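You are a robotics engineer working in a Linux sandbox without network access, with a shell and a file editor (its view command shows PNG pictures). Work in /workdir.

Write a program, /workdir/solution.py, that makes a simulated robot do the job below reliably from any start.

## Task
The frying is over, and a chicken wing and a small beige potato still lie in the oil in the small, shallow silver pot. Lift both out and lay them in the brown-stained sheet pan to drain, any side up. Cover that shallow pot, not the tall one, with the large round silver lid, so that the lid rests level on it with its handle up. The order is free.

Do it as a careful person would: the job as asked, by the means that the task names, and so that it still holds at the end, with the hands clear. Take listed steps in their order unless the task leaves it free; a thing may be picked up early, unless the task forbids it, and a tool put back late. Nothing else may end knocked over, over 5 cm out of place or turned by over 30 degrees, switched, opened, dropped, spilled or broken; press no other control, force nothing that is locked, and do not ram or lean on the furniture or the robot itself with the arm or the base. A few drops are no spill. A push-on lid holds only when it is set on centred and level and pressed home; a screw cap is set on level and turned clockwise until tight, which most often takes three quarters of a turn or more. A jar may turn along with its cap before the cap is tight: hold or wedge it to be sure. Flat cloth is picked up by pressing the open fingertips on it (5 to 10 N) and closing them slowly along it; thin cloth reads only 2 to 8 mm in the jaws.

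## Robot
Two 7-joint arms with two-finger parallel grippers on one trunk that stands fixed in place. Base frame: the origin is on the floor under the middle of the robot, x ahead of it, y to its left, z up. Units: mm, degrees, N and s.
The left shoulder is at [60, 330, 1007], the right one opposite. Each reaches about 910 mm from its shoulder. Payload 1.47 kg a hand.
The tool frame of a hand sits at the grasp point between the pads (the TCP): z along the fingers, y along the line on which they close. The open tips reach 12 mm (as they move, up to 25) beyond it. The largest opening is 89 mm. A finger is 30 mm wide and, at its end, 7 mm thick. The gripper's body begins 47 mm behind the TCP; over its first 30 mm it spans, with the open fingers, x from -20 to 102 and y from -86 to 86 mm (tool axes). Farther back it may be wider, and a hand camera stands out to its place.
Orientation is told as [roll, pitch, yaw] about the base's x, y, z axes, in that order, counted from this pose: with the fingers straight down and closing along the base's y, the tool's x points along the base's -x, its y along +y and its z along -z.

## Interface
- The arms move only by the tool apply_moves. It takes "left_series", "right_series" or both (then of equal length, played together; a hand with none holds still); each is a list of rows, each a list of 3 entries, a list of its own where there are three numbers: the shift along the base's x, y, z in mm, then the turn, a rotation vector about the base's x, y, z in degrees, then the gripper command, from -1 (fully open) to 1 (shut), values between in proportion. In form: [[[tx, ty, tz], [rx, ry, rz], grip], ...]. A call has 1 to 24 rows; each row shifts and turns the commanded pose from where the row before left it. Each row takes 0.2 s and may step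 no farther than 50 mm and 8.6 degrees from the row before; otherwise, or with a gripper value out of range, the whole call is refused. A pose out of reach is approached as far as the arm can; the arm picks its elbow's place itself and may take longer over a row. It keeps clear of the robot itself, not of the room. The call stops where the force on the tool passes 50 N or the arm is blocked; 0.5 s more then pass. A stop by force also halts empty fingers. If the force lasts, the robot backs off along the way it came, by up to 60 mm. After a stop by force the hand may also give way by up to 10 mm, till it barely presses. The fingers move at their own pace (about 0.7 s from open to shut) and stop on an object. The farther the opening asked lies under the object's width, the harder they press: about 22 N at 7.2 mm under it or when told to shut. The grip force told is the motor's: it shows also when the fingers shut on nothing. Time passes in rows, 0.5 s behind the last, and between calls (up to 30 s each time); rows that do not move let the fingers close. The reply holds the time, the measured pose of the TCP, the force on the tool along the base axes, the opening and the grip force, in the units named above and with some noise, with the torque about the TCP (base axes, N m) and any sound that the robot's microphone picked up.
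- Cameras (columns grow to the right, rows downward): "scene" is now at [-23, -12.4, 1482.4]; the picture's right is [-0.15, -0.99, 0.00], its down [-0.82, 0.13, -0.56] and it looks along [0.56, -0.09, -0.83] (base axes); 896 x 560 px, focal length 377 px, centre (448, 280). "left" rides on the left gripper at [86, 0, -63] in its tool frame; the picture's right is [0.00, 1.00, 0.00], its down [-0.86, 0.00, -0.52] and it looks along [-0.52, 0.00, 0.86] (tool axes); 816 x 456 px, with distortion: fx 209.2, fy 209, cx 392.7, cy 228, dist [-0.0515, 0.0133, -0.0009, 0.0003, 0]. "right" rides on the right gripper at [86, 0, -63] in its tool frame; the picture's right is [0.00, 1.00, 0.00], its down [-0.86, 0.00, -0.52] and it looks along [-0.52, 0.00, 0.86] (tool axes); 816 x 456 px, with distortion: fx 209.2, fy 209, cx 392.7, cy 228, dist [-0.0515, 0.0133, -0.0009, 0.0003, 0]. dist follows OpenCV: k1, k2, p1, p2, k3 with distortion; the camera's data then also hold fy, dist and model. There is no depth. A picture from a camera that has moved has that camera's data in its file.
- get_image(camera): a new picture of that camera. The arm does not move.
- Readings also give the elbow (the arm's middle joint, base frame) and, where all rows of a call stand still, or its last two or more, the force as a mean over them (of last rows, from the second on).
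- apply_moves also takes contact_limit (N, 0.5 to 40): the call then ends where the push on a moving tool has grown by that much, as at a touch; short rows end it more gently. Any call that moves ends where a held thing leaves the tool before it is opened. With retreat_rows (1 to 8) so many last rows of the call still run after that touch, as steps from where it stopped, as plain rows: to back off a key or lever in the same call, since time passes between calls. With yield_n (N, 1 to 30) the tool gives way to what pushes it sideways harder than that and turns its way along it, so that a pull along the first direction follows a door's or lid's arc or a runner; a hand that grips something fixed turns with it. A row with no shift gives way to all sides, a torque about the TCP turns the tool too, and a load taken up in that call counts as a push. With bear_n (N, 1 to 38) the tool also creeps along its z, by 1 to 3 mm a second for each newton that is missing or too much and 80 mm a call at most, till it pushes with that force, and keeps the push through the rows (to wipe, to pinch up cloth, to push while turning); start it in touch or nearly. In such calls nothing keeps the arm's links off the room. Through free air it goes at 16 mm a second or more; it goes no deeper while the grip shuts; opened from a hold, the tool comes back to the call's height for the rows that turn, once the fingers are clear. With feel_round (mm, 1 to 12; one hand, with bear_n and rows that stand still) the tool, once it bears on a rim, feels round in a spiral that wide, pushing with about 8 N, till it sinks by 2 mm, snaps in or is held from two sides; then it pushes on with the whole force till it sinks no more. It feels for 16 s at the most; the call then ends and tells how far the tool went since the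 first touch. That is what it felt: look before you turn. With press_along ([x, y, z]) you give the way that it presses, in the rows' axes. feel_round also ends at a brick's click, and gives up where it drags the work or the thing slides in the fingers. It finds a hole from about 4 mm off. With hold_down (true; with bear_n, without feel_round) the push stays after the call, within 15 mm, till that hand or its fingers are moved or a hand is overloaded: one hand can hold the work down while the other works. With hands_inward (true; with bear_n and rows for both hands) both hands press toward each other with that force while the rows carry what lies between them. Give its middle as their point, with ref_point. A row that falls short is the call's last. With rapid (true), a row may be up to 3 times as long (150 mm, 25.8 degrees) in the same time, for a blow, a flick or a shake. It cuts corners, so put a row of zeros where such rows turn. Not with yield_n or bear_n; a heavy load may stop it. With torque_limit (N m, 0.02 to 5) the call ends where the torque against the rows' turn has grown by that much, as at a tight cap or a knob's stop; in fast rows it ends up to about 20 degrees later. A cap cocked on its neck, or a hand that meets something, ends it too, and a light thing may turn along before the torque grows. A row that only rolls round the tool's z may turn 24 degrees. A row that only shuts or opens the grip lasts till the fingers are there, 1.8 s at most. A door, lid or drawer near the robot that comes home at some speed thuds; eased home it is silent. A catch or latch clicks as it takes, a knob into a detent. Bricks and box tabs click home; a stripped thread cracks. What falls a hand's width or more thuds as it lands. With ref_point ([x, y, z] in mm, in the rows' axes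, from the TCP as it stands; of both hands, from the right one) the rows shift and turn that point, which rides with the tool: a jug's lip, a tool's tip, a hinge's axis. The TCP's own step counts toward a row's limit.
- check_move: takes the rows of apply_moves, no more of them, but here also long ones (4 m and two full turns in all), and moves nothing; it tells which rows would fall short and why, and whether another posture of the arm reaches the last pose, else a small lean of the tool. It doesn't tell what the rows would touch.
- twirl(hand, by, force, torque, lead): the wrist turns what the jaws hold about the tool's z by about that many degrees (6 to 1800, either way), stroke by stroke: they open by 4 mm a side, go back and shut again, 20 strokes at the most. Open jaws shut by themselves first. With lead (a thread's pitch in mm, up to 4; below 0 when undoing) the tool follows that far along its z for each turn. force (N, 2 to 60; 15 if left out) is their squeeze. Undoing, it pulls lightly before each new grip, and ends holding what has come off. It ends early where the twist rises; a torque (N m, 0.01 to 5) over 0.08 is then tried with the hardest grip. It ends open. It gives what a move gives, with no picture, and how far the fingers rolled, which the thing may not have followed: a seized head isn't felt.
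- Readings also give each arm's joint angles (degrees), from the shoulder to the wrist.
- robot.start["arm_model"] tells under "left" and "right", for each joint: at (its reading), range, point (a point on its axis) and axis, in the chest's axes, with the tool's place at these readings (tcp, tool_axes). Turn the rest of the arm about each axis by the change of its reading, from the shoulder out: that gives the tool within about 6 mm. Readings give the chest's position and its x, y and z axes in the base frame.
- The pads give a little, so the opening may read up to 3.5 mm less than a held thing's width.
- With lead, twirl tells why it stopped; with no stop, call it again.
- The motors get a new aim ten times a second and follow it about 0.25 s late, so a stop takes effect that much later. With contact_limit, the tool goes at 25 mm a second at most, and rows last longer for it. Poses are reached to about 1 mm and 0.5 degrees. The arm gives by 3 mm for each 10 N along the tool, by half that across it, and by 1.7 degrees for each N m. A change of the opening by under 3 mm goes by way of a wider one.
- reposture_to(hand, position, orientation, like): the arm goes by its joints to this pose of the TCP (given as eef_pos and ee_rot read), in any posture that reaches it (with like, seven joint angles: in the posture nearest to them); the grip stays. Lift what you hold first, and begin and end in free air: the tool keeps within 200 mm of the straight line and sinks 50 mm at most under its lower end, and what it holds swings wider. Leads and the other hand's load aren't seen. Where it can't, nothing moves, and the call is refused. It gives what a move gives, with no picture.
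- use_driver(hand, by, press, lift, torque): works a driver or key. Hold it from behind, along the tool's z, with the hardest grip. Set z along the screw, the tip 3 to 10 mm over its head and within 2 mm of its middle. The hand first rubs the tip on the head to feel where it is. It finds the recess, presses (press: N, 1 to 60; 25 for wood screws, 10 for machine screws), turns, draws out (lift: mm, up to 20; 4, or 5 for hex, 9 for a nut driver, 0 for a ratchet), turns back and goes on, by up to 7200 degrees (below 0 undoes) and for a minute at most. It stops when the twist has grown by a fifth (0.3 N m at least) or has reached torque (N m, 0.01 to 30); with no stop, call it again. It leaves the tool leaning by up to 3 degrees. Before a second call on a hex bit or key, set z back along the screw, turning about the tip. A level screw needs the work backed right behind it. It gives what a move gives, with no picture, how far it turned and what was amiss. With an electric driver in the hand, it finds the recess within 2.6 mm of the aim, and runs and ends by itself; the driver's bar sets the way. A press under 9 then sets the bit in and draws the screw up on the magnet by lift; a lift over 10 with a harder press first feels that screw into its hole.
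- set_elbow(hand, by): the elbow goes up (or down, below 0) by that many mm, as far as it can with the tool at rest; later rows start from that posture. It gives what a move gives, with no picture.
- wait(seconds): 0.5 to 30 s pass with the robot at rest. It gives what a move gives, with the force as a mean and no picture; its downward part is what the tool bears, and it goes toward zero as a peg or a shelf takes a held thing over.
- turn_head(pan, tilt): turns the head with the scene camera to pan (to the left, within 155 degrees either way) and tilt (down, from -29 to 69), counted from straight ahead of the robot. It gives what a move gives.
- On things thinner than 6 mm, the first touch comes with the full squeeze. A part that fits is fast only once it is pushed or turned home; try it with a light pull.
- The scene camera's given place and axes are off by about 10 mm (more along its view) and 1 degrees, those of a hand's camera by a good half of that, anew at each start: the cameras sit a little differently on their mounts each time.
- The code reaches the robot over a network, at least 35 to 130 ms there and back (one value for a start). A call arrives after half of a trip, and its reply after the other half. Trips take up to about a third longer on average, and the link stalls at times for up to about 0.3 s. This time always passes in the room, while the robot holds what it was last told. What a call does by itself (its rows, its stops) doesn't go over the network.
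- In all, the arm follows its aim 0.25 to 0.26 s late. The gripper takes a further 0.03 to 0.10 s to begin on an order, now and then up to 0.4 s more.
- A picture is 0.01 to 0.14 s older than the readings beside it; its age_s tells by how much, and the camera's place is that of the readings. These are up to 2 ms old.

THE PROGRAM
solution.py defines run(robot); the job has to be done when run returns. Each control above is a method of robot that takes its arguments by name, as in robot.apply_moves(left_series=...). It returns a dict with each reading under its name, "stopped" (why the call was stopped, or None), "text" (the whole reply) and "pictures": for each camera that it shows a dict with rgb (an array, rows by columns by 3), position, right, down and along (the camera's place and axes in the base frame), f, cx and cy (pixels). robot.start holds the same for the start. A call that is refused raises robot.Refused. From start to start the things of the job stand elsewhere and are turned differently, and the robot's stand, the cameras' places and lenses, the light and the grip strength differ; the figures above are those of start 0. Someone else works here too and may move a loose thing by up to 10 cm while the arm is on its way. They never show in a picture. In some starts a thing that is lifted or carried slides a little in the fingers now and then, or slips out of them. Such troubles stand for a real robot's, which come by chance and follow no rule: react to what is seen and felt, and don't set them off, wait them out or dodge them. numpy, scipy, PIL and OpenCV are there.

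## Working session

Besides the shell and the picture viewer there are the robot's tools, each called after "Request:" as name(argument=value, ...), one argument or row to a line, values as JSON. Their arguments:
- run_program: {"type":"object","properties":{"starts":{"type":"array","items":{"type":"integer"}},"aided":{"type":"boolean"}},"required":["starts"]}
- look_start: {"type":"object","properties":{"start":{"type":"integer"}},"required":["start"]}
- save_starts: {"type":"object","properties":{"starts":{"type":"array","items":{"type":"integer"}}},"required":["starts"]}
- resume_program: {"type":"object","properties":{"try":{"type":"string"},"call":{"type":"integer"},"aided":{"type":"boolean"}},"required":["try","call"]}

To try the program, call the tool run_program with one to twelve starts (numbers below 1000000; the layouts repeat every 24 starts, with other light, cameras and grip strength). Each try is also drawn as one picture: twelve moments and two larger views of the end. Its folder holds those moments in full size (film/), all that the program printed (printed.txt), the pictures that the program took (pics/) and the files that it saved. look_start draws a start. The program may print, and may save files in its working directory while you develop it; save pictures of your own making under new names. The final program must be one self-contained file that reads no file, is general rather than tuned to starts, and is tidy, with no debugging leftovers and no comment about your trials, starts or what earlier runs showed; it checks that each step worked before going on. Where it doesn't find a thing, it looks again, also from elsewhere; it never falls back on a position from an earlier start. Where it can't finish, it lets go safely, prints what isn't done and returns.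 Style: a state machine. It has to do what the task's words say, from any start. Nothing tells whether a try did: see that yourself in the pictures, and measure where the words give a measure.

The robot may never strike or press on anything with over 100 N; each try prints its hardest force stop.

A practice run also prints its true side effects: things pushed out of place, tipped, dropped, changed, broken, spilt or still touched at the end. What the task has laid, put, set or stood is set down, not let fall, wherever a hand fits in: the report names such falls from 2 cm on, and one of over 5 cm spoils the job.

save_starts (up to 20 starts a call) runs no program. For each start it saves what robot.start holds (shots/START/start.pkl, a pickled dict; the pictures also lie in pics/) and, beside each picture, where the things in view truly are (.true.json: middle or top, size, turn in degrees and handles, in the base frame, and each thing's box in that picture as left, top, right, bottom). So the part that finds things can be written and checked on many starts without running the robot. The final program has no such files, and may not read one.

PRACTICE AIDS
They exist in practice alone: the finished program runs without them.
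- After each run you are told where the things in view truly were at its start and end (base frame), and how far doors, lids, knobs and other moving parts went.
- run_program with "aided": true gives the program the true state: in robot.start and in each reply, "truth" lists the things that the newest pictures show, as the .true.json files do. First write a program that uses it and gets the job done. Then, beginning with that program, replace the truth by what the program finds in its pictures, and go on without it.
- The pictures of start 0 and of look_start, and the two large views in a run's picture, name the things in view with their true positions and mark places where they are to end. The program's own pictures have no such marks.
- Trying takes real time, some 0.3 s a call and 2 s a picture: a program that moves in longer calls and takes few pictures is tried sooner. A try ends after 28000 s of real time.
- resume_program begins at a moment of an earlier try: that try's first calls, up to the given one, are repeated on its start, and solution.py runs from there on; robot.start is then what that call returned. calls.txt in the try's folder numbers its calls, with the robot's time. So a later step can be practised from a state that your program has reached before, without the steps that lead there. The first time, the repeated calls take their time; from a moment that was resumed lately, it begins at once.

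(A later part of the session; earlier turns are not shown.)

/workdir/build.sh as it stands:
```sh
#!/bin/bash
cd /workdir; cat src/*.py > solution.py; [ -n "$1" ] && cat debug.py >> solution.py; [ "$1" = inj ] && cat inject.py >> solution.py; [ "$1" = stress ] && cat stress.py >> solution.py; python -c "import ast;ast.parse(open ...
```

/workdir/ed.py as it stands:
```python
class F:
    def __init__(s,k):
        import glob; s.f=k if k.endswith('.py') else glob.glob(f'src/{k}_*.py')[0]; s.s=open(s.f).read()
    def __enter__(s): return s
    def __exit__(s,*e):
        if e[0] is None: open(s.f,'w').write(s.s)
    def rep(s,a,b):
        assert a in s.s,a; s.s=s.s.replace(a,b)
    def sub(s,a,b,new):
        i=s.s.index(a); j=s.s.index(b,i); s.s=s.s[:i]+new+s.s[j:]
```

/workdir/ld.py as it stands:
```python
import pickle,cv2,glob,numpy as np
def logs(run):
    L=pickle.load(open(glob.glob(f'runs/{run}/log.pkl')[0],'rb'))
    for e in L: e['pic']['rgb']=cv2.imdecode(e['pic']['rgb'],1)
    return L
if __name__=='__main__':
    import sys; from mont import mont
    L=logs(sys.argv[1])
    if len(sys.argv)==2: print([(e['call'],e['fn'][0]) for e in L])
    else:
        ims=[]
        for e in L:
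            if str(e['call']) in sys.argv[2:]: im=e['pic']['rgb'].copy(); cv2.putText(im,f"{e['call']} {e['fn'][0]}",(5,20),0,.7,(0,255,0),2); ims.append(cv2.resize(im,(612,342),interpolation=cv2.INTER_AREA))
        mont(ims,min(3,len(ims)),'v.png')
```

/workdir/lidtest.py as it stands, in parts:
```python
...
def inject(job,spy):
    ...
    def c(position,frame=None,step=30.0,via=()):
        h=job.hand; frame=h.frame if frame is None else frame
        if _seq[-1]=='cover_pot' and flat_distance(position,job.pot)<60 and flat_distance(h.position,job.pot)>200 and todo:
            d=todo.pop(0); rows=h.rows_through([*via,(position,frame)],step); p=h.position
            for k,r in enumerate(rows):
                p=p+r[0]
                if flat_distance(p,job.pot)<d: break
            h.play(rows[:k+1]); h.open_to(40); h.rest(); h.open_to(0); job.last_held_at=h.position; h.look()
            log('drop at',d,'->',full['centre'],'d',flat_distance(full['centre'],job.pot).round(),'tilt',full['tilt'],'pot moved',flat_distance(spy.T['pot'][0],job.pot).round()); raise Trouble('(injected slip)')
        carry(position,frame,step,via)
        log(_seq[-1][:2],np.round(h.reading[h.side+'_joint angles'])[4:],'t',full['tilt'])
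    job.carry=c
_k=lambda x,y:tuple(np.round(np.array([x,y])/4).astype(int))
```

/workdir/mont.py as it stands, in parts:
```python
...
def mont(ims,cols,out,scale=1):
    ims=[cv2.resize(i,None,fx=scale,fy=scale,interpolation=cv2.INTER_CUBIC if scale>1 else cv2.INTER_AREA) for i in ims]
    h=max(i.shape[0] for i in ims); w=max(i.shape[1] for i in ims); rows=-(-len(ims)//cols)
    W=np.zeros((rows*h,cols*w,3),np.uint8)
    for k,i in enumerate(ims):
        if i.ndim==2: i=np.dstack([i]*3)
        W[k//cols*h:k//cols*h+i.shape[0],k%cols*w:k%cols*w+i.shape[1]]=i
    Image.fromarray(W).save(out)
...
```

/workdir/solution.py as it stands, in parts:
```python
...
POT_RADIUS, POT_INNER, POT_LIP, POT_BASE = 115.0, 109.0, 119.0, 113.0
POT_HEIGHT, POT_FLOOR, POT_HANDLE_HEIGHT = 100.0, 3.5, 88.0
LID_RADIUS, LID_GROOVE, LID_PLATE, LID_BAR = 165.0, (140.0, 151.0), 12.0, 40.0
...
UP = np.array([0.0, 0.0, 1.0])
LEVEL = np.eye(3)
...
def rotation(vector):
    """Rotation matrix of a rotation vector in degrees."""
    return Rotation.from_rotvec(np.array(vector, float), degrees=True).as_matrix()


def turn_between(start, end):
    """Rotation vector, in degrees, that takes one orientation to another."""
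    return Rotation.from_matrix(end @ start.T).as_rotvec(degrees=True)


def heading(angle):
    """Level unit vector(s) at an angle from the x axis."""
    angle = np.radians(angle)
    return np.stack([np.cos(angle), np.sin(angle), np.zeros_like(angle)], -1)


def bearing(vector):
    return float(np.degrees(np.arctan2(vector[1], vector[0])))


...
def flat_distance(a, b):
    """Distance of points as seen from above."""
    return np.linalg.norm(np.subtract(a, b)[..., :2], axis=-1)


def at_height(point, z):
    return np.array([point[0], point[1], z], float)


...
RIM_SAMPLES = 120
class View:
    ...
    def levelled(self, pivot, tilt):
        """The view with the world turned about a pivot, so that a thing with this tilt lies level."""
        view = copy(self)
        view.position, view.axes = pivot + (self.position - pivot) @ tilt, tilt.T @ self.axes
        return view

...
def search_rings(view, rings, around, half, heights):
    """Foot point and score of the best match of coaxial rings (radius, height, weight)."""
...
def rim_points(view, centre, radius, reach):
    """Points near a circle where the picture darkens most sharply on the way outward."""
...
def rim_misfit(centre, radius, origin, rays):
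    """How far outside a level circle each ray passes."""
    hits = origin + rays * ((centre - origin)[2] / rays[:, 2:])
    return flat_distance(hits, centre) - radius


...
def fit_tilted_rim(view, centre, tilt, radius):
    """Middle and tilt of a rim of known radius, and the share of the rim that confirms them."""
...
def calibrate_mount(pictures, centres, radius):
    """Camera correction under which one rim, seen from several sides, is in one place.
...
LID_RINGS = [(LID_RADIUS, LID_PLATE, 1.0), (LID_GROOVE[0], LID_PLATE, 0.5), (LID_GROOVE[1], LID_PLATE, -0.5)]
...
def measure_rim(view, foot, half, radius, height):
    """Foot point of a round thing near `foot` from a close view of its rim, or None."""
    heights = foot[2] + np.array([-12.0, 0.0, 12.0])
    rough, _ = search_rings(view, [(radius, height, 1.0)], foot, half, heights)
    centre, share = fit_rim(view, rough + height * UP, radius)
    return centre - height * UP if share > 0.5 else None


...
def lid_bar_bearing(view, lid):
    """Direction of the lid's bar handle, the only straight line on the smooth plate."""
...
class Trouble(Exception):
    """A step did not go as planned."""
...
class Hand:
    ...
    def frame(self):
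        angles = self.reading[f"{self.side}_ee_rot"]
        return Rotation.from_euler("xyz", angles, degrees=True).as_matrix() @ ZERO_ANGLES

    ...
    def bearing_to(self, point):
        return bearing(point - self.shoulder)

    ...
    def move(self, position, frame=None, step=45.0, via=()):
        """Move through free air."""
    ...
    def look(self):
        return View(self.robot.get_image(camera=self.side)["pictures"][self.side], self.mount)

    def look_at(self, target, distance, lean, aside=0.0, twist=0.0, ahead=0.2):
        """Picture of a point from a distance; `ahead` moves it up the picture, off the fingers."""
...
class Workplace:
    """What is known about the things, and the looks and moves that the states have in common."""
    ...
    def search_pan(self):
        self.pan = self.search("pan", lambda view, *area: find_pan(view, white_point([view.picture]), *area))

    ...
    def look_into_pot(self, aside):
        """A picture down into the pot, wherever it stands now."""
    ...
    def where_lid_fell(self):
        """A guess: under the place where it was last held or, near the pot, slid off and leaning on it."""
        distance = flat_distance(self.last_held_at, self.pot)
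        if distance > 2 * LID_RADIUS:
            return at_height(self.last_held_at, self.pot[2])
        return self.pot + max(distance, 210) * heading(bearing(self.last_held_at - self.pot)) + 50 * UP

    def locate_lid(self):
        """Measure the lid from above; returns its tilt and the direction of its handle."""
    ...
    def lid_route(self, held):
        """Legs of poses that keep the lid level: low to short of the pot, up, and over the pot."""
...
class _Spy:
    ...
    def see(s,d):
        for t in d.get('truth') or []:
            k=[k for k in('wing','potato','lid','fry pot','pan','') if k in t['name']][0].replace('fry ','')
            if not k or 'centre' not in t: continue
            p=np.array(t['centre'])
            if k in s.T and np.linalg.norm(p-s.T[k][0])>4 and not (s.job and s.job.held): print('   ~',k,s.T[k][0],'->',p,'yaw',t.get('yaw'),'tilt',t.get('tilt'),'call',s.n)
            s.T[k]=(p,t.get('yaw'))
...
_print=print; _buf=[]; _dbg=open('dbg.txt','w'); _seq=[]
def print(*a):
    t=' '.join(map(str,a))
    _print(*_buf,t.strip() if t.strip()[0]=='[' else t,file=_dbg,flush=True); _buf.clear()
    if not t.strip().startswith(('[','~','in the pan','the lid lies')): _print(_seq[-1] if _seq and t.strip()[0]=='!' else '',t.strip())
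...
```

Request:
run_program(
  starts=[0,1,4,7,14,21],
  aided=true,
)

```text
start 0: the program ran to its end; ended at 160 s after 113 calls; force stops 0; side effects: none; picture: runs/036_start0/film.png
truly, at the start (base frame, mm): chicken wing middle [773.0, -508.0, 772.0], turned -135.0 degrees; stained sheet pan top [718.0, 0.0, 755.0], turned -135.0 degrees; new potato middle [838.0, -575.0, 771.0], turned -135.0 degrees; pot lid middle [316.0, -210.0, 775.0], turned -64.0 degrees; shallow fry pot middle [806.0, -537.0, 802.0], turned -45.0 degrees
truly, at the end (base frame, mm): stained sheet pan top [718.0, 0.0, 755.0], turned -135.0 degrees; new potato middle [838.0, -575.0, 771.0], turned -135.0 degrees; pot lid middle [806.0, -536.0, 875.0], turned -16.0 degrees; shallow fry pot middle [806.0, -537.0, 802.0], turned -45.0 degrees
truly, parts that move: yellow lighter trigger slides from 0 (shut) to 9 (open) mm: -0 at the start, -0 to -0 on the way, -0 at the end
 cover_pot: (injected slip)
 check_lid: the lid is not on the pot
 check_lid: the lid lies off the pot's middle
 not done: the potato is not in the pan; the wing is not in the pan
 C r s PL CV REC cl PL CV cl PL CV cl c

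start 1: the program ran to its end; ended at 228 s after 157 calls; force stops 0; side effects: none; picture: runs/036_start1/film.png
truly, at the start (base frame, mm): stained sheet pan top [754.0, 106.0, 755.0], turned -135.0 degrees; new potato middle [873.0, -469.0, 771.0], turned -135.0 degrees; pot lid middle [375.0, -155.0, 775.0], turned -37.0 degrees; shallow fry pot middle [842.0, -431.0, 802.0], turned -45.0 degrees
truly, at the end (base frame, mm): stained sheet pan top [754.0, 106.0, 755.0], turned -135.0 degrees; new potato middle [873.0, -469.0, 771.0], turned -135.0 degrees; pot lid middle [843.0, -432.0, 875.0], turned -7.0 degrees; shallow fry pot middle [842.0, -431.0, 802.0], turned -45.0 degrees
truly, parts that move: yellow lighter trigger slides from 0 (shut) to 9 (open) mm: -0 at the start, -0 to -0 on the way, -0 at the end
 cover_pot: (injected slip)
 check_lid: the lid is not on the pot
 cover_pot: (injected slip)
 check_lid: the lid is not on the pot
 check_lid: the lid lies off the pot's middle
 not done: the potato is not in the pan; the wing is not in the pan
 C r s PL CV REC cl PL flatten_lid PL CV REC cl PL CV cl PL CV cl c

start 4: the program ran to its end; ended at 188 s after 123 calls; force stops 0; side effects: none; picture: runs/036_start4/film.png
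truly, at the start (base frame, mm): stained sheet pan top [408.0, 758.0, 755.0], turned -90.0 degrees; new potato middle [899.0, 436.0, 771.0], turned -90.0 degrees; pot lid middle [442.0, 305.0, 775.0], turned -56.0 degrees; shallow fry pot middle [850.0, 440.0, 802.0], turned 0.0 degrees; stained sheet pan middle [408.0, 758.0, 765.0], turned -89.0 degrees
truly, at the end (base frame, mm): stained sheet pan top [408.0, 758.0, 755.0], turned -90.0 degrees; pot lid middle [851.0, 440.0, 875.0], turned -172.0 degrees; shallow fry pot middle [850.0, 440.0, 802.0], turned 0.0 degrees
truly, parts that move: yellow lighter trigger slides from 0 (shut) to 9 (open) mm: -0 at the start, -0 to -0 on the way, -0 at the end
 cover_pot: (injected slip)
 check_lid: the lid is not on the pot
 check_lid: the lid lies off the pot's middle
 not done: the potato is not in the pan; the wing is not in the pan
 C r s PL CV REC cl PL CV cl PL CV cl c

start 7: the program ran to its end; ended at 198 s after 132 calls; force stops 0; side effects: none; picture: runs/036_start7/film.png
truly, at the start (base frame, mm): stained sheet pan top [683.0, -35.0, 755.0], turned -135.0 degrees; new potato middle [803.0, -611.0, 771.0], turned -135.0 degrees; pot lid middle [292.0, -249.0, 775.0], turned 86.0 degrees; shallow fry pot middle [771.0, -573.0, 802.0], turned -45.0 degrees; stained sheet pan middle [683.0, -35.0, 765.0], turned -134.0 degrees
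truly, at the end (base frame, mm): stained sheet pan top [683.0, -35.0, 755.0], turned -135.0 degrees; new potato middle [803.0, -611.0, 771.0], turned -135.0 degrees; pot lid middle [769.0, -573.0, 875.0], turned -19.0 degrees; shallow fry pot middle [771.0, -573.0, 802.0], turned -45.0 degrees
truly, parts that move: yellow lighter trigger slides from 0 (shut) to 9 (open) mm: -0 at the start, -0 to -0 on the way, -0 at the end
 cover_pot: (injected slip)
 check_lid: the lid is not on the pot
 cover_pot: (injected slip)
 check_lid: the lid lies off the pot's middle
 not done: the potato is not in the pan; the wing is not in the pan
 C r s PL CV REC cl PL flatten_lid PL CV REC cl PL CV cl c

start 14: the program ran to its end; ended at 252 s after 168 calls; force stops 0; side effects: none; picture: runs/036_start14/film.png
truly, at the start (base frame, mm): stained sheet pan top [707.0, 328.0, 755.0], turned 43.0 degrees; new potato middle [944.0, -328.0, 771.0], turned -135.0 degrees; pot lid middle [508.0, -41.0, 775.0], turned 111.0 degrees; shallow fry pot middle [912.0, -290.0, 802.0], turned -45.0 degrees; stained sheet pan middle [707.0, 328.0, 765.0], turned 44.0 degrees
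truly, at the end (base frame, mm): stained sheet pan top [707.0, 328.0, 755.0], turned 43.0 degrees; pot lid middle [911.0, -290.0, 875.0], turned 3.0 degrees; shallow fry pot middle [912.0, -290.0, 802.0], turned -45.0 degrees
truly, parts that move: yellow lighter trigger slides from 0 (shut) to 9 (open) mm: -0 at the start, -0 to -0 on the way, -0 at the end
 pick_lid: the load has slipped out of the fingers
recover ! stop 39 stopped in row 1 (right hand): the held thing left the tool; the commanded pose is now the measured one
 check_lid: the lid is not on the pot
 cover_pot: (injected slip)
 check_lid: the lid is not on the pot
 cover_pot: (injected slip)
 check_lid: the lid is not on the pot
 not done: the potato is not in the pan; the wing is not in the pan
 C r s PL REC cl PL CV REC cl PL flatten_lid PL CV REC cl PL flatten_lid PL CV cl c

start 21: the program ran to its end; ended at 236 s after 153 calls; force stops 0; side effects: none; picture: runs/036_start21/film.png
truly, at the start (base frame, mm): stained sheet pan top [754.0, 106.0, 755.0], turned -135.0 degrees; new potato middle [873.0, -469.0, 771.0], turned -135.0 degrees; pot lid middle [524.0, -242.0, 775.0], turned -132.0 degrees; shallow fry pot middle [842.0, -431.0, 802.0], turned -45.0 degrees
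truly, at the end (base frame, mm): stained sheet pan top [754.0, 107.0, 755.0], turned -135.0 degrees; new potato middle [873.0, -469.0, 771.0], turned -135.0 degrees; pot lid middle [841.0, -432.0, 875.0], turned -7.0 degrees; shallow fry pot middle [842.0, -431.0, 802.0], turned -45.0 degrees
truly, parts that move: yellow lighter trigger slides from 0 (shut) to 9 (open) mm: -0 at the start, -0 to -0 on the way, -0 at the end
 cover_pot: (injected slip)
 check_lid: the lid is not on the pot
 cover_pot: (injected slip)
 check_lid: the lid is not on the pot
 not done: the potato is not in the pan; the wing is not in the pan
 C r s PL CV REC cl PL flatten_lid PL CV REC cl PL flatten_lid PL CV cl c
```

```bash
cd /workdir && for s in 0 1 4 7 14 21; do echo "== $s $(grep -v '^track' runs/036_start$s/stress.txt | sed 's/  */ /g; s/\.0*\([] ,]\)/\1/g' | head -26 | tr '\n' '|')"; done
```

```text
== 0 pi [40 48 71] t 0|co [30 38 52] t 0|co [21 53 53] t 0|drop at 135 -> [721, -450, 874] d 121 tilt 10 pot moved 1.0|pi [34 50 4] t 9|co [ 54 68 -16] t 11|pi [-23 55 11] t 0|co [-23 60 8] t 0|
== 1 pi [27 30 60] t 0|co [26 37 56] t 0|co [17 51 58] t 1|drop at 300 -> [627, -231, 820] d 294 tilt 19 pot moved 1.0|pi [10 40 51] t 19|fl [-21 47 81] t 1|pi [-51 40 115] t 0|co [-9 35 80] t 1|co [-16 51 80] t 0|drop at 125 -> [754, -352, 874] d 119 tilt 9 pot moved 1.0|pi [24 43 11] t 9|co [ 39 58 -14] t 8|pi [-27 51 13] t 0|co [-27 55 10] t 0|
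== 4 pi [48 80 96] t 0|co [54 45 39] t 1|co [42 58 40] t 1|drop at 130 -> [728, 432, 874] d 122 tilt 9 pot moved 0.0|pi [49 46 -2] t 8|co [ 53 57 -18] t 8|pi [-27 46 12] t 0|co [-26 50 10] t 0|
== 7 pi [ 18 37 -89] t 0|co [ 26 37 -89] t 0|co [ 16 53 -79] t 0|drop at 150 -> [615, -390, 832] d 240 tilt 24 pot moved 1.0|pi [-23 29 0] t 24|fl [-15 56 -53] t 1|pi [-13 37 -66] t 0|co [ 41 41 -100] t 1|co [ 10 52 -75] t 1|drop at 60 -> [740, -537, 875] d 47 tilt 0 pot moved 1.0|pi [-20 57 2] t 0|co [-21 65 8] t 2|
== 14 pi [ 42 54 -125] t 0|co [ 44 47 -107] t 3|co [ 41 56 -99] t 3|drop at 220 -> [740, -111, 831] d 249 tilt 23 pot moved 1.0|pi [ -8 59 -30] t 23|fl [ 0 52 -65] t 2|pi [ 66 51 -128] t 0|co [ 61 56 -116] t 5|co [ 55 64 -104] t 8|drop at 320 -> [666, -73, 784] d 328 tilt 3 pot moved 1.0|pi [ 24 56 -68] t 3|fl [ 14 47 -74] t 2|pi [ 72 58 -131] t 0|co [ 73 66 -119] t 3|co [ 66 72 -108] t 3|co [ 68 36 -27] t 4|
== 21 pi [-26 73 165] t 0|co [-54 53 108] t 1|co [-41 61 96] t 1|drop at 180 -> [675, -239, 829] d 255 tilt 23 pot moved 2.0|pi [-51 56 81] t 22|fl [-13 49 74] t 1|pi [ 6 28 70] t 0|co [11 36 66] t 0|co [ 3 50 67] t 0|drop at 145 -> [665, -235, 827] d 264 tilt 21 pot moved 2.0|pi [ 3 41 35] t 21|fl [ 9 48 58] t 1|pi [-27 32 94] t 0|co [-13 37 83] t 0|co [-17 52 81] t 0|co [ 38 58 -13] t 0|
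```

```bash
cd /workdir && cat > lidhold.py <<'EOF'


def inject(job,spy):
    out=open('stress.txt','w')
    def log(*a): _print(*a,file=out,flush=True)
    def skip():
        if job.pan is None: job.search_pan()
        job.look_into_pot(0.0); job.lost={'potato','wing'}
        return 'return_pot'
    job.inspect_pot=skip
    carry=job.carry; full={}; see=spy.see
    def see2(d):
        see(d)
        for t in d.get('truth') or []:
            if 'lid' in t['name']: full.update(t)
    spy.see=see2
    def c(position,frame=None,step=30.0,via=()):
        h=job.hand; frame=h.frame if frame is None else frame
        carry(position,frame,step,via); H=job.held; v=h.look()
        exp=h.position+h.frame@H.foot; ce,tl,sh=fit_tilted_rim(v,exp+LID_PLATE*UP,LEVEL,LID_RADIUS)
        loc=lambda d:(d@np.stack([heading(bearing(h.frame[:,0])),heading(bearing(h.frame[:,0])+90),UP],1)).round()
        log(_seq[-1][:2],'lean',H.lean,'frameErr',np.linalg.norm(turn_between(frame,h.frame)).round(1),'true off',loc(np.array(full['centre'])-22.5*UP-exp),'tilt',full['tilt'],'| seen',loc(ce-12*UP-exp),loc(turn_between(LEVEL,tl)),f'{sh:.2f} w{h.opening:.1f}')
    job.carry=c
    cp=job.cover_pot
    def cover():
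        legs=job.lid_route(job.held); h=job.hand; a=(h.position,h.frame); L=legs[0]
        for k in range(2):
            c(*L[-1],25,L[:-1]); c(*a,25,L[:-1][::-1])
        return cp()
    job.cover_pot=cover
    job.check_lid=lambda:'finish'
EOF
./build.sh dev; cat lidhold.py >> solution.py
```

```text
1653 solution.py
```

Request:
run_program(
  starts=[14,38,62,18,0],
  aided=true,
)

```text
start 14: the program ran to its end; ended at 71 s after 47 calls; force stops 0; side effects: none; picture: runs/037_start14/film.png
truly, at the start (base frame, mm): stained sheet pan top [707.0, 328.0, 755.0], turned 43.0 degrees; new potato middle [944.0, -328.0, 771.0], turned -135.0 degrees; pot lid middle [508.0, -41.0, 775.0], turned 111.0 degrees; shallow fry pot middle [912.0, -290.0, 802.0], turned -45.0 degrees; stained sheet pan middle [707.0, 328.0, 765.0], turned 44.0 degrees
truly, at the end (base frame, mm): chicken wing middle [879.0, -261.0, 772.0], turned -135.0 degrees; stained sheet pan top [707.0, 328.0, 755.0], turned 43.0 degrees; new potato middle [944.0, -328.0, 771.0], turned -135.0 degrees; pot lid middle [605.0, -40.0, 775.0], turned 97.0 degrees; shallow fry pot middle [912.0, -290.0, 802.0], turned -45.0 degrees
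truly, parts that move: yellow lighter trigger slides from 0 (shut) to 9 (open) mm: -0 at the start, -0 to -0 on the way, -0 at the end
pick_lid ! stop 40 stopped in row 8 (right hand): the held thing left the tool; the commanded pose is now the measured one
 cover_pot: the move was stopped: stopped in row 8 (right hand): the held thing left the tool; the commanded pose is now the measured one
 not done: the potato is not in the pan; the wing is not in the pan; the pot is not covered
 C r s PL REC

start 38: the program ran to its end; ended at 87 s after 62 calls; force stops 0; side effects: none; picture: runs/037_start38/film.png
truly, at the start (base frame, mm): stained sheet pan top [707.0, 328.0, 755.0], turned 43.0 degrees; new potato middle [944.0, -327.0, 771.0], turned -135.0 degrees; pot lid middle [508.0, -41.0, 775.0], turned 111.0 degrees; shallow fry pot middle [912.0, -290.0, 802.0], turned -45.0 degrees
truly, at the end (base frame, mm): stained sheet pan top [707.0, 328.0, 755.0], turned 43.0 degrees; pot lid middle [913.0, -291.0, 875.0], turned 2.0 degrees; shallow fry pot middle [912.0, -290.0, 802.0], turned -45.0 degrees
truly, parts that move: yellow lighter trigger slides from 0 (shut) to 9 (open) mm: -0 at the start, -0 to -0 on the way, -0 at the end
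 not done: the potato is not in the pan; the wing is not in the pan; the pot is not covered
 C r s PL CV

start 62: the program ran to its end; ended at 95 s after 62 calls; force stops 0; side effects: none; picture: runs/037_start62/film.png
truly, at the start (base frame, mm): stained sheet pan top [707.0, 328.0, 755.0], turned 43.0 degrees; new potato middle [944.0, -327.0, 771.0], turned -135.0 degrees; pot lid middle [508.0, -41.0, 775.0], turned 111.0 degrees; shallow fry pot middle [912.0, -290.0, 802.0], turned -45.0 degrees; stained sheet pan middle [707.0, 328.0, 765.0], turned 45.0 degrees
truly, at the end (base frame, mm): stained sheet pan top [707.0, 328.0, 755.0], turned 43.0 degrees; new potato middle [944.0, -327.0, 771.0], turned -135.0 degrees; pot lid middle [910.0, -290.0, 875.0], turned 3.0 degrees; shallow fry pot middle [912.0, -290.0, 802.0], turned -45.0 degrees
truly, parts that move: yellow lighter trigger slides from 0 (shut) to 9 (open) mm: -0 at the start, -0 to -0 on the way, -0 at the end
 not done: the potato is not in the pan; the wing is not in the pan; the pot is not covered
 C r s PL CV

start 18: the program ran to its end; ended at 118 s after 72 calls; force stops 0; side effects: none; picture: runs/037_start18/film.png
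truly, at the start (base frame, mm): stained sheet pan top [408.0, 758.0, 755.0], turned -90.0 degrees; new potato middle [899.0, 436.0, 771.0], turned -90.0 degrees; pot lid middle [448.0, 309.0, 775.0], turned 12.0 degrees; shallow fry pot middle [850.0, 440.0, 802.0], turned 0.0 degrees
truly, at the end (base frame, mm): stained sheet pan top [408.0, 758.0, 755.0], turned -90.0 degrees; pot lid middle [844.0, 438.0, 875.0], turned -172.0 degrees; shallow fry pot middle [850.0, 440.0, 802.0], turned 0.0 degrees
truly, parts that move: yellow lighter trigger slides from 0 (shut) to 9 (open) mm: -0 at the start, -0 to -0 on the way, -0 at the end
 not done: the potato is not in the pan; the wing is not in the pan; the pot is not covered
 C r s PL CV

start 0: the program ran to its end; ended at 70 s after 47 calls; force stops 0; side effects: none; picture: runs/037_start0/film.png
truly, at the start (base frame, mm): chicken wing middle [773.0, -508.0, 772.0], turned -135.0 degrees; stained sheet pan top [718.0, 0.0, 755.0], turned -135.0 degrees; new potato middle [838.0, -575.0, 771.0], turned -135.0 degrees; pot lid middle [316.0, -210.0, 775.0], turned -64.0 degrees; shallow fry pot middle [806.0, -537.0, 802.0], turned -45.0 degrees
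truly, at the end (base frame, mm): chicken wing middle [773.0, -508.0, 772.0], turned -135.0 degrees; stained sheet pan top [718.0, 0.0, 755.0], turned -135.0 degrees; new potato middle [838.0, -575.0, 771.0], turned -135.0 degrees; pot lid middle [383.0, -227.0, 775.0], turned -64.0 degrees; shallow fry pot middle [806.0, -537.0, 802.0], turned -45.0 degrees
truly, parts that move: yellow lighter trigger slides from 0 (shut) to 9 (open) mm: -0 at the start, -0 to -0 on the way, -0 at the end
pick_lid ! stop 40 stopped in row 9 (right hand): the held thing left the tool; the commanded pose is now the measured one
 cover_pot: the move was stopped: stopped in row 9 (right hand): the held thing left the tool; the commanded pose is now the measured one
 not done: the potato is not in the pan; the wing is not in the pan; the pot is not covered
 C r s PL REC
```

```bash
cd /workdir && for s in 14 38 62 18 0; do echo "== $s"; sed 's/  */ /g; s/\.0*\([] ,]\)/\1/g' runs/037_start$s/stress.txt; done; python - <<'EOF'
from ld import logs; from mont import mont; import cv2
ims=[]
for s in (14,0):
    L=[e for e in logs(f'037_start{s}') if e['fn'][0]=='c']
    ims+=[cv2.resize(e['pic']['rgb'],(612,342),interpolation=cv2.INTER_AREA) for e in (L[0],L[min(5,len(L)-1)],L[-1])]
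mont(ims,3,'v.png')
EOF
```

```text
== 14
pi lean 44 frameErr 0.8 true off [ 1 0 -0] tilt 0 | seen [-0 2 -0] [0 0 0] 0.63 w7.9
== 38
pi lean 44 frameErr 0 true off [0 1 1] tilt 0 | seen [-2 2 1] [-0 0 0] 0.65 w7.9
pi lean 44 frameErr 0.4 true off [0 0 0] tilt 1 | seen [-0 -0 1] [0 1 0] 0.63 w7.9
pi lean 44 frameErr 0.2 true off [-0 -0 0] tilt 0 | seen [-1 2 1] [-0 -0 0] 0.64 w7.9
pi lean 44 frameErr 0.4 true off [0 1 0] tilt 0 | seen [-0 0 1] [0 1 0] 0.64 w7.9
pi lean 44 frameErr 0.4 true off [ 0 -0 0] tilt 0 | seen [-2 1 1] [ 0 -0 0] 0.64 w7.9
co lean 44 frameErr 0.3 true off [ 1 -0 -0] tilt 0 | seen [-0 0 1] [0 0 0] 0.64 w7.9
co lean 44 frameErr 0.3 true off [0 0 0] tilt 0 | seen [ 1 -1 1] [0 1 0] 0.63 w7.9
co lean 44 frameErr 0.5 true off [ 0 -0 1] tilt 1 | seen [ 0 -0 1] [0 0 0] 0.59 w7.9
== 62
pi lean 44 frameErr 0.2 true off [ 0 0 -2] tilt 2 | seen [ 1 0 -1] [-0 -2 0] 0.65 w7.8
pi lean 44 frameErr 0.2 true off [ 0 -0 -1] tilt 3 | seen [ 1 -0 -1] [-0 -2 0] 0.67 w7.8
pi lean 44 frameErr 0.4 true off [ 0 0 -1] tilt 3 | seen [ 1 0 -2] [ 0 -3 0] 0.66 w7.8
pi lean 44 frameErr 0.3 true off [ 1 -0 -3] tilt 6 | seen [ 2 1 -3] [-0 -6 0] 0.67 w7.8
pi lean 44 frameErr 0.2 true off [ 1 -0 -3] tilt 6 | seen [ 2 -0 -3] [ 0 -6 0] 0.68 w7.8
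co lean 44 frameErr 0.4 true off [ 1 1 -3] tilt 6 | seen [ 2 1 -3] [-1 -6 0] 0.65 w7.8
co lean 44 frameErr 0.3 true off [ 1 1 -4] tilt 10 | seen [-41 -1 -16] [ 0 -22 0] 0.33 w7.8
co lean 44 frameErr 0.4 true off [ 2 -0 -5] tilt 10 | seen [-49 -2 -20] [ 1 -26 0] 0.29 w7.8
== 18
pi lean 26 frameErr 0.1 true off [ 2 0 -0] tilt 0 | seen [3 0 2] [-0 0 0] 0.62 w7.5
pi lean 26 frameErr 0.2 true off [ 1 1 -0] tilt 0 | seen [2 1 2] [-0 0 0] 0.62 w7.5
pi lean 26 frameErr 0.3 true off [1 0 1] tilt 0 | seen [3 1 2] [-0 1 0] 0.62 w7.5
pi lean 26 frameErr 0.4 true off [ 1 -0 -6] tilt 1 | seen [ 2 2 -5] [-0 -1 0] 0.66 w8.0
pi lean 26 frameErr 0.4 true off [ 3 -0 -10] tilt 5 | seen [ 4 0 -8] [-0 -5 0] 0.57 w8.0
co lean 26 frameErr 0.3 true off [ -3 -0 -12] tilt 10 | seen [ 27 -28 -2] [7 4 0] 0.34 w8.0
co lean 26 frameErr 0.3 true off [ -3 -0 -13] tilt 10 | seen [ -2 -0 -11] [-2 -9 0] 0.57 w8.0
co lean 26 frameErr 0.3 true off [ -3 -0 -12] tilt 9 | seen [ -1 1 -10] [-1 -8 0] 0.59 w8.0
== 0
pi lean 19 frameErr 0.1 true off [-1 0 0] tilt 0 | seen [-2 -1 0] [0 0 0] 0.53 w7.7
```

View /workdir/v.png

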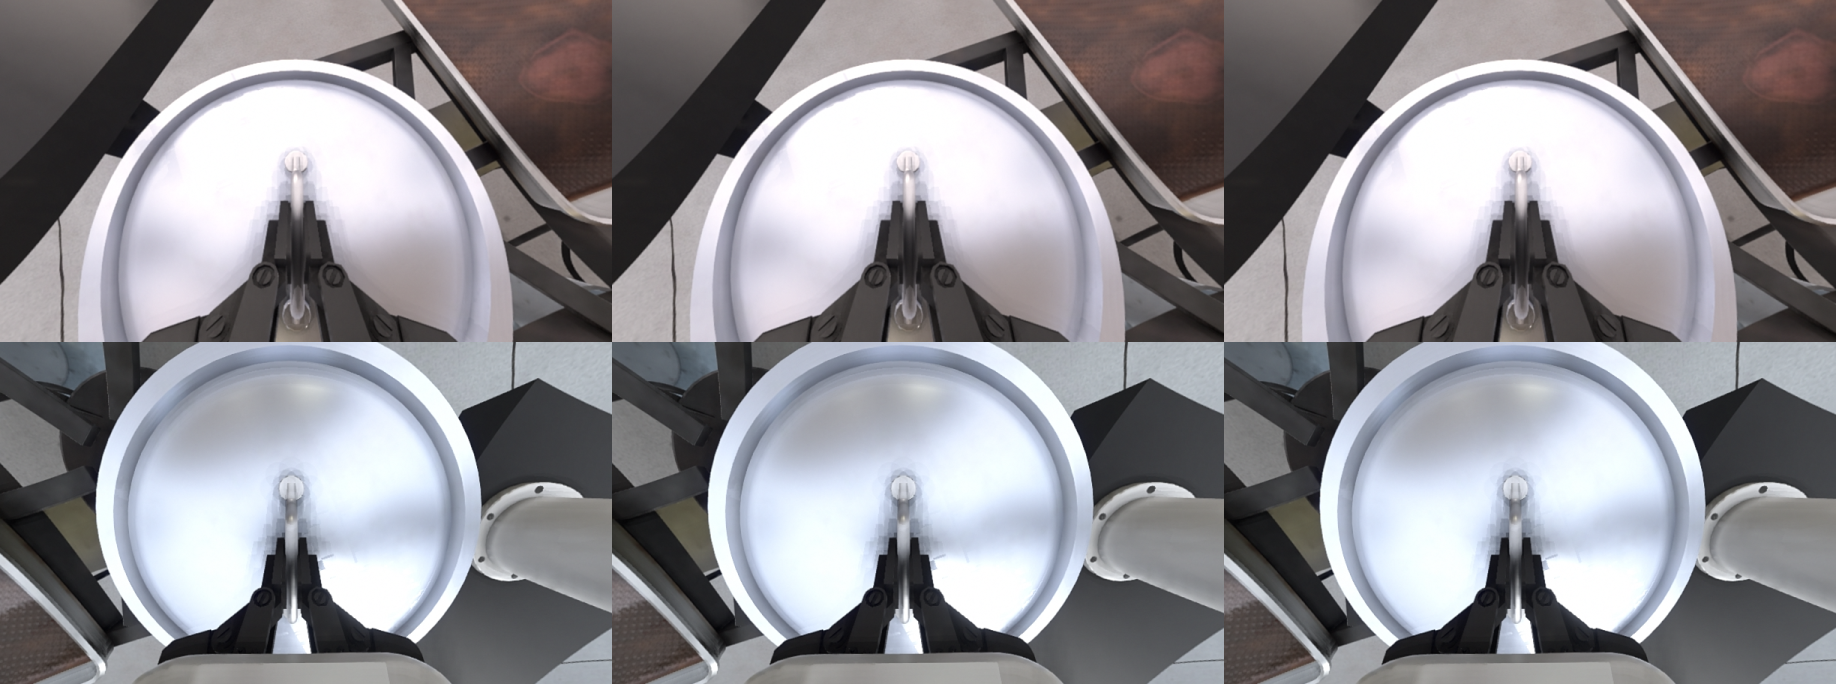

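```bash
cd /workdir && cat > e1.py <<'EOF'
from ed import F
with F('a') as f:
    f.rep('''def heading(angle):''','''def slope(tilt):
    """Degrees by which a rotation tips what was level."""
    return np.degrees(np.arcsin(np.hypot(*tilt[:2, 2])))


def heading(angle):''')
with F('b') as f:
    f.sub('def fit_tilted_rim(','def calibrate_mount(','''def fit_tilted_rim(views, centre, tilt, radius):
    """Middle and tilt of a rim of known radius, and the share of the rim that confirms them."""
    def misfit(x):
        turn = rotation([*x[3:], 0.0])
        return np.concatenate([rim_misfit(x[:3] @ turn, radius, view.position @ turn, rays @ turn)
                               for view, rays in zip(views, bundles)])

    for reach in (16, 10, 5):
        levels = [view.levelled(centre, tilt) for view in views]
        bundles = [(rim_points(level, centre, radius, reach) - level.position) @ tilt.T for level in levels]
        if sum(map(len, bundles)) < 20:
            return centre, tilt, 0.0
        fit = least_squares(misfit, [*centre, *turn_between(LEVEL, tilt)[:2]], loss="cauchy", f_scale=0.8)
        centre, tilt = fit.x[:3], rotation([*fit.x[3:], 0.0])
    return centre, tilt, np.sum(np.abs(fit.fun) < 1.5) / (RIM_SAMPLES * len(views))


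''')
    f.rep('''    slope = -np.stack(np.gradient(level), -1)''','''    fall = -np.stack(np.gradient(level), -1)''')
    f.rep('(valid * slope / (np.linalg.norm(slope, axis=-1','(valid * fall / (np.linalg.norm(fall, axis=-1')
with F('c') as f:
    f.sub('def measure_lid(','def lid_bar_bearing(','''def measure_level_lid(view, foot):
    """Foot point of the lid near `foot` if it lies level, or None."""
    foot = measure_rim(view, foot, 150, LID_RADIUS, LID_PLATE)
    if foot is None or slope(fit_tilted_rim([view], foot + LID_PLATE * UP, LEVEL, LID_RADIUS)[1]) > MOST_LID_SLOPE:
        return None
    return foot


def measure_lid(views, around, pot):
    """Foot point and tilt of a lid that may lie flat, lean on the pot or lie on it; or None twice.

    One view of a circle fits two tilts, so this takes two.
    """
    fits = []
    for angle, lift in ((0, 0), (8, 23), (16, 45), (24, 67), (32, 87), (0, POT_HEIGHT), (9, POT_HEIGHT)):
        tilt = rotation(-angle * heading(bearing(pot - around) + 90.0))
        pivot = at_height(around, pot[2] + lift)
        rough, _ = search_rings(views[0].levelled(pivot, tilt), LID_RINGS, pivot, 150, [pivot[2]])
        fits.append(fit_tilted_rim(views, pivot + tilt @ (rough + LID_PLATE * UP - pivot), tilt, LID_RADIUS))
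    centre, tilt, share = max(fits, key=lambda fit: fit[2])
    return (centre - LID_PLATE * tilt[:, 2], tilt) if share > 0.55 else (None, None)


''')
    f.rep('''-0.5)]


def tint(''','''-0.5)]
MOST_LID_SLOPE = 3.0


def tint(''')
with F('f') as f:
    f.sub('    def where_lid_fell(','    def locate_lid(','''    def where_lid_fell(self):
        """A guess: under the place where it was last held or, near the pot, slid some way off that."""
        distance = flat_distance(self.last_held_at, self.pot)
        distance = max(distance, min(distance + 90, LID_RADIUS + POT_RADIUS))
        return self.pot + distance * heading(bearing(self.last_held_at - self.pot)) + 50 * UP

''')
    f.sub('''            view = hand.look_at(self.lid, 290''','''                if self.lid_home is None:''','''            views = [hand.look_at(self.lid, 290, lean, ahead=0.1)]
            hand.move(hand.position + 100 * heading(hand.bearing_to(self.lid) + 90.0))
            views.append(hand.look())
            before, (self.lid, tilt) = self.lid, measure_lid(views, self.lid, self.pot)
            if self.lid is not None and flat_distance(before, self.lid) < 45:
''')
    f.rep('''                return tilt, lid_bar_bearing(view.levelled(self.lid, tilt), self.lid)
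        raise Trouble("the lid cannot be measured")
''','''                return tilt, lid_bar_bearing(views[0].levelled(self.lid, tilt), self.lid)
        raise Trouble("the lid cannot be measured")

    def lid_sag(self):
        """How much lower the held lid's edge hangs than when it was gripped."""
        hand = self.hand
        gripped = hand.position + hand.frame @ self.held.foot + LID_PLATE * UP
        centre, tilt, _ = fit_tilted_rim([hand.look()], gripped, LEVEL, LID_RADIUS)
        return np.clip(gripped[2] - centre[2] + LID_RADIUS * np.sin(np.radians(slope(tilt))), 0, 35)
''')
    f.rep('leaning, upward = tilt is not LEVEL, tilt[:, 2]','leaning, upward = slope(tilt) > MOST_LID_SLOPE, tilt[:, 2]')
    f.rep('seen = measure_lid(hand.look().levelled','seen = measure_level_lid(hand.look().levelled')
    f.rep('self.lid = measure_lid(self.look_from_above','self.lid = measure_level_lid(self.look_from_above')
    f.rep('''            self.carry(position, frame, step=25, via=via)
''','''            higher = self.lid_sag() * UP
            self.carry(position + higher, frame, step=25, via=[(place + higher, axes) for place, axes in via])
''')
    f.rep('"""Carry the lid low to short of the pot, then raise it and set it on."""','"""Carry the lid to the pot, higher by as much as it has slid in the fingers, and set it on."""')
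    f.rep('print("check_lid: the lid is not on the pot")','print("check_lid: the lid does not lie level on the pot")')
EOF
PYTHONPATH=. python e1.py && grep -n 'slope' src/e_plan.py | head -3; cat >> lidtest.py <<'EOF'
_ml=measure_lid; _ls=Workplace.lid_sag
def measure_lid(views,around,pot):
    rec=[]; global fit_tilted_rim; ft=fit_tilted_rim
    def g(*a): r=ft(*a); rec.append(r); return r
    fit_tilted_rim=g; f,t=_ml(views,around,pot); fit_tilted_rim=ft; T=_SPY[0].T['lid'][0]
    _print('ML',None if f is None else ((f+22.5*t[:,2]-T).round(),round(slope(t),1)),f'{max(r[2] for r in rec):.2f}',file=_OUT[0],flush=True); return f,t
def _sag(self): s=_ls(self); _print(f'sag{s:.0f}',end=' ',file=_OUT[0]); return s
Workplace.lid_sag=_sag; _SPY=[]; _OUT=[]
EOF
sed -i "s/^    out=open('stress.txt','w')$/    out=open('stress.txt','w'); _OUT.append(out); _SPY.append(spy)/; s/log(_seq\[-1\]\[:2\],np.round(h.reading\[h.side+'_joint angles'\])\[4:\],'t',full\['tilt'\])/log(_seq[-1][:2],'t',full['tilt'])/" lidtest.py
./build.sh dev; cat lidtest.py >> solution.py; cat >> solution.py <<'EOF'
DROPS={_k(316,-210):[135],_k(375,-155):[125],_k(442,305):[130,250],_k(524,-242):[100,345],_k(508,-41):[320,130],_k(292,-249):[150,60]}
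EOF
```

```text
117:    """The push with the fingertips on the back slope of a piece that best keeps off the pot, or None."""
130:        slopes = np.minimum(-contacts @ way[:2] / radius, 0.8)
132:        usable = np.flatnonzero((slopes > 0.25) & (np.abs(contacts @ aside[:2]) < 9)
1665 solution.py
```

Request:
run_program(
  starts=[0,1,4,7,62,21],
  aided=true,
)

```text
start 0: the program ran to its end; ended at 176 s after 121 calls; force stops 0; side effects: none; picture: runs/038_start0/film.png
truly, at the start (base frame, mm): chicken wing middle [773.0, -508.0, 772.0], turned -135.0 degrees; stained sheet pan top [718.0, 0.0, 755.0], turned -135.0 degrees; new potato middle [838.0, -575.0, 771.0], turned -135.0 degrees; pot lid middle [316.0, -210.0, 775.0], turned -64.0 degrees; shallow fry pot middle [806.0, -537.0, 802.0], turned -45.0 degrees
truly, at the end (base frame, mm): stained sheet pan top [718.0, 0.0, 755.0], turned -135.0 degrees; new potato middle [838.0, -575.0, 771.0], turned -135.0 degrees; pot lid middle [809.0, -537.0, 875.0], turned -16.0 degrees; shallow fry pot middle [806.0, -537.0, 802.0], turned -45.0 degrees
truly, parts that move: yellow lighter trigger slides from 0 (shut) to 9 (open) mm: -0 at the start, -0 to -0 on the way, -0 at the end
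 cover_pot: (injected slip)
 check_lid: the lid does not lie level on the pot
 not done: the potato is not in the pan; the wing is not in the pan
 C r s PL CV REC cl PL flatten_lid PL CV cl c

start 1: the program ran to its end; ended at 178 s after 120 calls; force stops 0; side effects: none; picture: runs/038_start1/film.png
truly, at the start (base frame, mm): stained sheet pan top [754.0, 106.0, 755.0], turned -135.0 degrees; new potato middle [873.0, -469.0, 771.0], turned -135.0 degrees; pot lid middle [375.0, -155.0, 775.0], turned -37.0 degrees; shallow fry pot middle [842.0, -431.0, 802.0], turned -45.0 degrees
truly, at the end (base frame, mm): stained sheet pan top [754.0, 106.0, 755.0], turned -135.0 degrees; new potato middle [873.0, -469.0, 771.0], turned -135.0 degrees; pot lid middle [840.0, -431.0, 875.0], turned -8.0 degrees; shallow fry pot middle [842.0, -431.0, 802.0], turned -45.0 degrees
truly, parts that move: yellow lighter trigger slides from 0 (shut) to 9 (open) mm: -0 at the start, -0 to -0 on the way, -0 at the end
 cover_pot: (injected slip)
 check_lid: the lid does not lie level on the pot
 not done: the potato is not in the pan; the wing is not in the pan
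 C r s PL CV REC cl PL flatten_lid PL CV cl c

start 4: the program ran to its end; ended at 294 s after 202 calls; force stops 0; side effects: none; picture: runs/038_start4/film.png
truly, at the start (base frame, mm): stained sheet pan top [408.0, 758.0, 755.0], turned -90.0 degrees; new potato middle [899.0, 436.0, 771.0], turned -90.0 degrees; pot lid middle [442.0, 305.0, 775.0], turned -56.0 degrees; shallow fry pot middle [850.0, 440.0, 802.0], turned 0.0 degrees; stained sheet pan middle [408.0, 758.0, 765.0], turned -89.0 degrees
truly, at the end (base frame, mm): stained sheet pan top [408.0, 758.0, 755.0], turned -90.0 degrees; pot lid middle [850.0, 438.0, 875.0], turned -172.0 degrees; shallow fry pot middle [850.0, 440.0, 802.0], turned 0.0 degrees
truly, parts that move: yellow lighter trigger slides from 0 (shut) to 9 (open) mm: -0 at the start, -0 to -0 on the way, -0 at the end
 cover_pot: (injected slip)
 check_lid: the lid does not lie level on the pot
 cover_pot: (injected slip)
 check_lid: the lid does not lie level on the pot
flatten_lid ! stop 132 stopped in row 8 (left hand): the held thing left the tool; the commanded pose is now the measured one
 flatten_lid: the move was stopped: stopped in row 8 (left hand): the held thing left the tool; the commanded pose is now the measured one
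 check_lid: the lid does not lie level on the pot
 not done: the potato is not in the pan; the wing is not in the pan
 C r s PL CV REC cl PL flatten_lid PL CV REC cl PL flatten_lid REC cl PL flatten_lid PL CV cl c

start 7: the program ran to its end; ended at 212 s after 151 calls; force stops 0; side effects: none; picture: runs/038_start7/film.png
truly, at the start (base frame, mm): stained sheet pan top [683.0, -35.0, 755.0], turned -135.0 degrees; new potato middle [803.0, -611.0, 771.0], turned -135.0 degrees; pot lid middle [292.0, -249.0, 775.0], turned 86.0 degrees; shallow fry pot middle [771.0, -573.0, 802.0], turned -45.0 degrees; stained sheet pan middle [683.0, -35.0, 765.0], turned -134.0 degrees
truly, at the end (base frame, mm): stained sheet pan top [683.0, -35.0, 755.0], turned -135.0 degrees; new potato middle [803.0, -611.0, 771.0], turned -135.0 degrees; pot lid middle [771.0, -573.0, 875.0], turned -19.0 degrees; shallow fry pot middle [771.0, -573.0, 802.0], turned -45.0 degrees
truly, parts that move: yellow lighter trigger slides from 0 (shut) to 9 (open) mm: -0 at the start, -0 to -0 on the way, -0 at the end; thermometer spring clip turns from -8 (shut) to 30 (open) degrees: -5.7 at the start, -5.7 to -5.7 on the way, -5.7 at the end
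 cover_pot: (injected slip)
 check_lid: the lid does not lie level on the pot
 cover_pot: (injected slip)
 check_lid: the lid lies off the pot's middle
 not done: the potato is not in the pan; the wing is not in the pan
 C r s PL CV REC cl PL flatten_lid PL CV REC cl PL CV cl c

start 62: the program ran to its end; ended at 255 s after 169 calls; force stops 0; side effects: none; picture: runs/038_start62/film.png
truly, at the start (base frame, mm): stained sheet pan top [707.0, 328.0, 755.0], turned 43.0 degrees; new potato middle [944.0, -327.0, 771.0], turned -135.0 degrees; pot lid middle [508.0, -41.0, 775.0], turned 111.0 degrees; shallow fry pot middle [912.0, -290.0, 802.0], turned -45.0 degrees; stained sheet pan middle [707.0, 328.0, 765.0], turned 45.0 degrees
truly, at the end (base frame, mm): stained sheet pan top [668.0, 356.0, 755.0], turned 27.0 degrees; new potato middle [944.0, -328.0, 771.0], turned -135.0 degrees; pot lid middle [910.0, -289.0, 875.0], turned 2.0 degrees; shallow fry pot middle [912.0, -290.0, 802.0], turned -45.0 degrees
truly, parts that move: yellow lighter trigger slides from 0 (shut) to 9 (open) mm: -0 at the start, -0 to -0 on the way, -0 at the end
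 cover_pot: (injected slip)
 check_lid: the lid does not lie level on the pot
 cover_pot: (injected slip)
 check_lid: the lid does not lie level on the pot
 not done: the potato is not in the pan; the wing is not in the pan
 C r s PL CV REC cl PL flatten_lid PL CV REC cl PL flatten_lid PL CV cl c

start 21: the program ran to its end; ended at 148 s after 97 calls; force stops 0; side effects: none; picture: runs/038_start21/film.png
truly, at the start (base frame, mm): stained sheet pan top [754.0, 106.0, 755.0], turned -135.0 degrees; new potato middle [873.0, -469.0, 771.0], turned -135.0 degrees; pot lid middle [524.0, -242.0, 775.0], turned -132.0 degrees; shallow fry pot middle [842.0, -431.0, 802.0], turned -45.0 degrees
truly, at the end (base frame, mm): stained sheet pan top [754.0, 106.0, 755.0], turned -135.0 degrees; new potato middle [874.0, -469.0, 771.0], turned -135.0 degrees; pot lid middle [842.0, -433.0, 875.0], turned -8.0 degrees; shallow fry pot middle [842.0, -431.0, 802.0], turned -45.0 degrees
truly, parts that move: yellow lighter trigger slides from 0 (shut) to 9 (open) mm: -0 at the start, -0 to -0 on the way, -0 at the end
 cover_pot: (injected slip)
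 check_lid: the lid lies off the pot's middle
 not done: the potato is not in the pan; the wing is not in the pan
 C r s PL CV REC cl PL CV cl c
```

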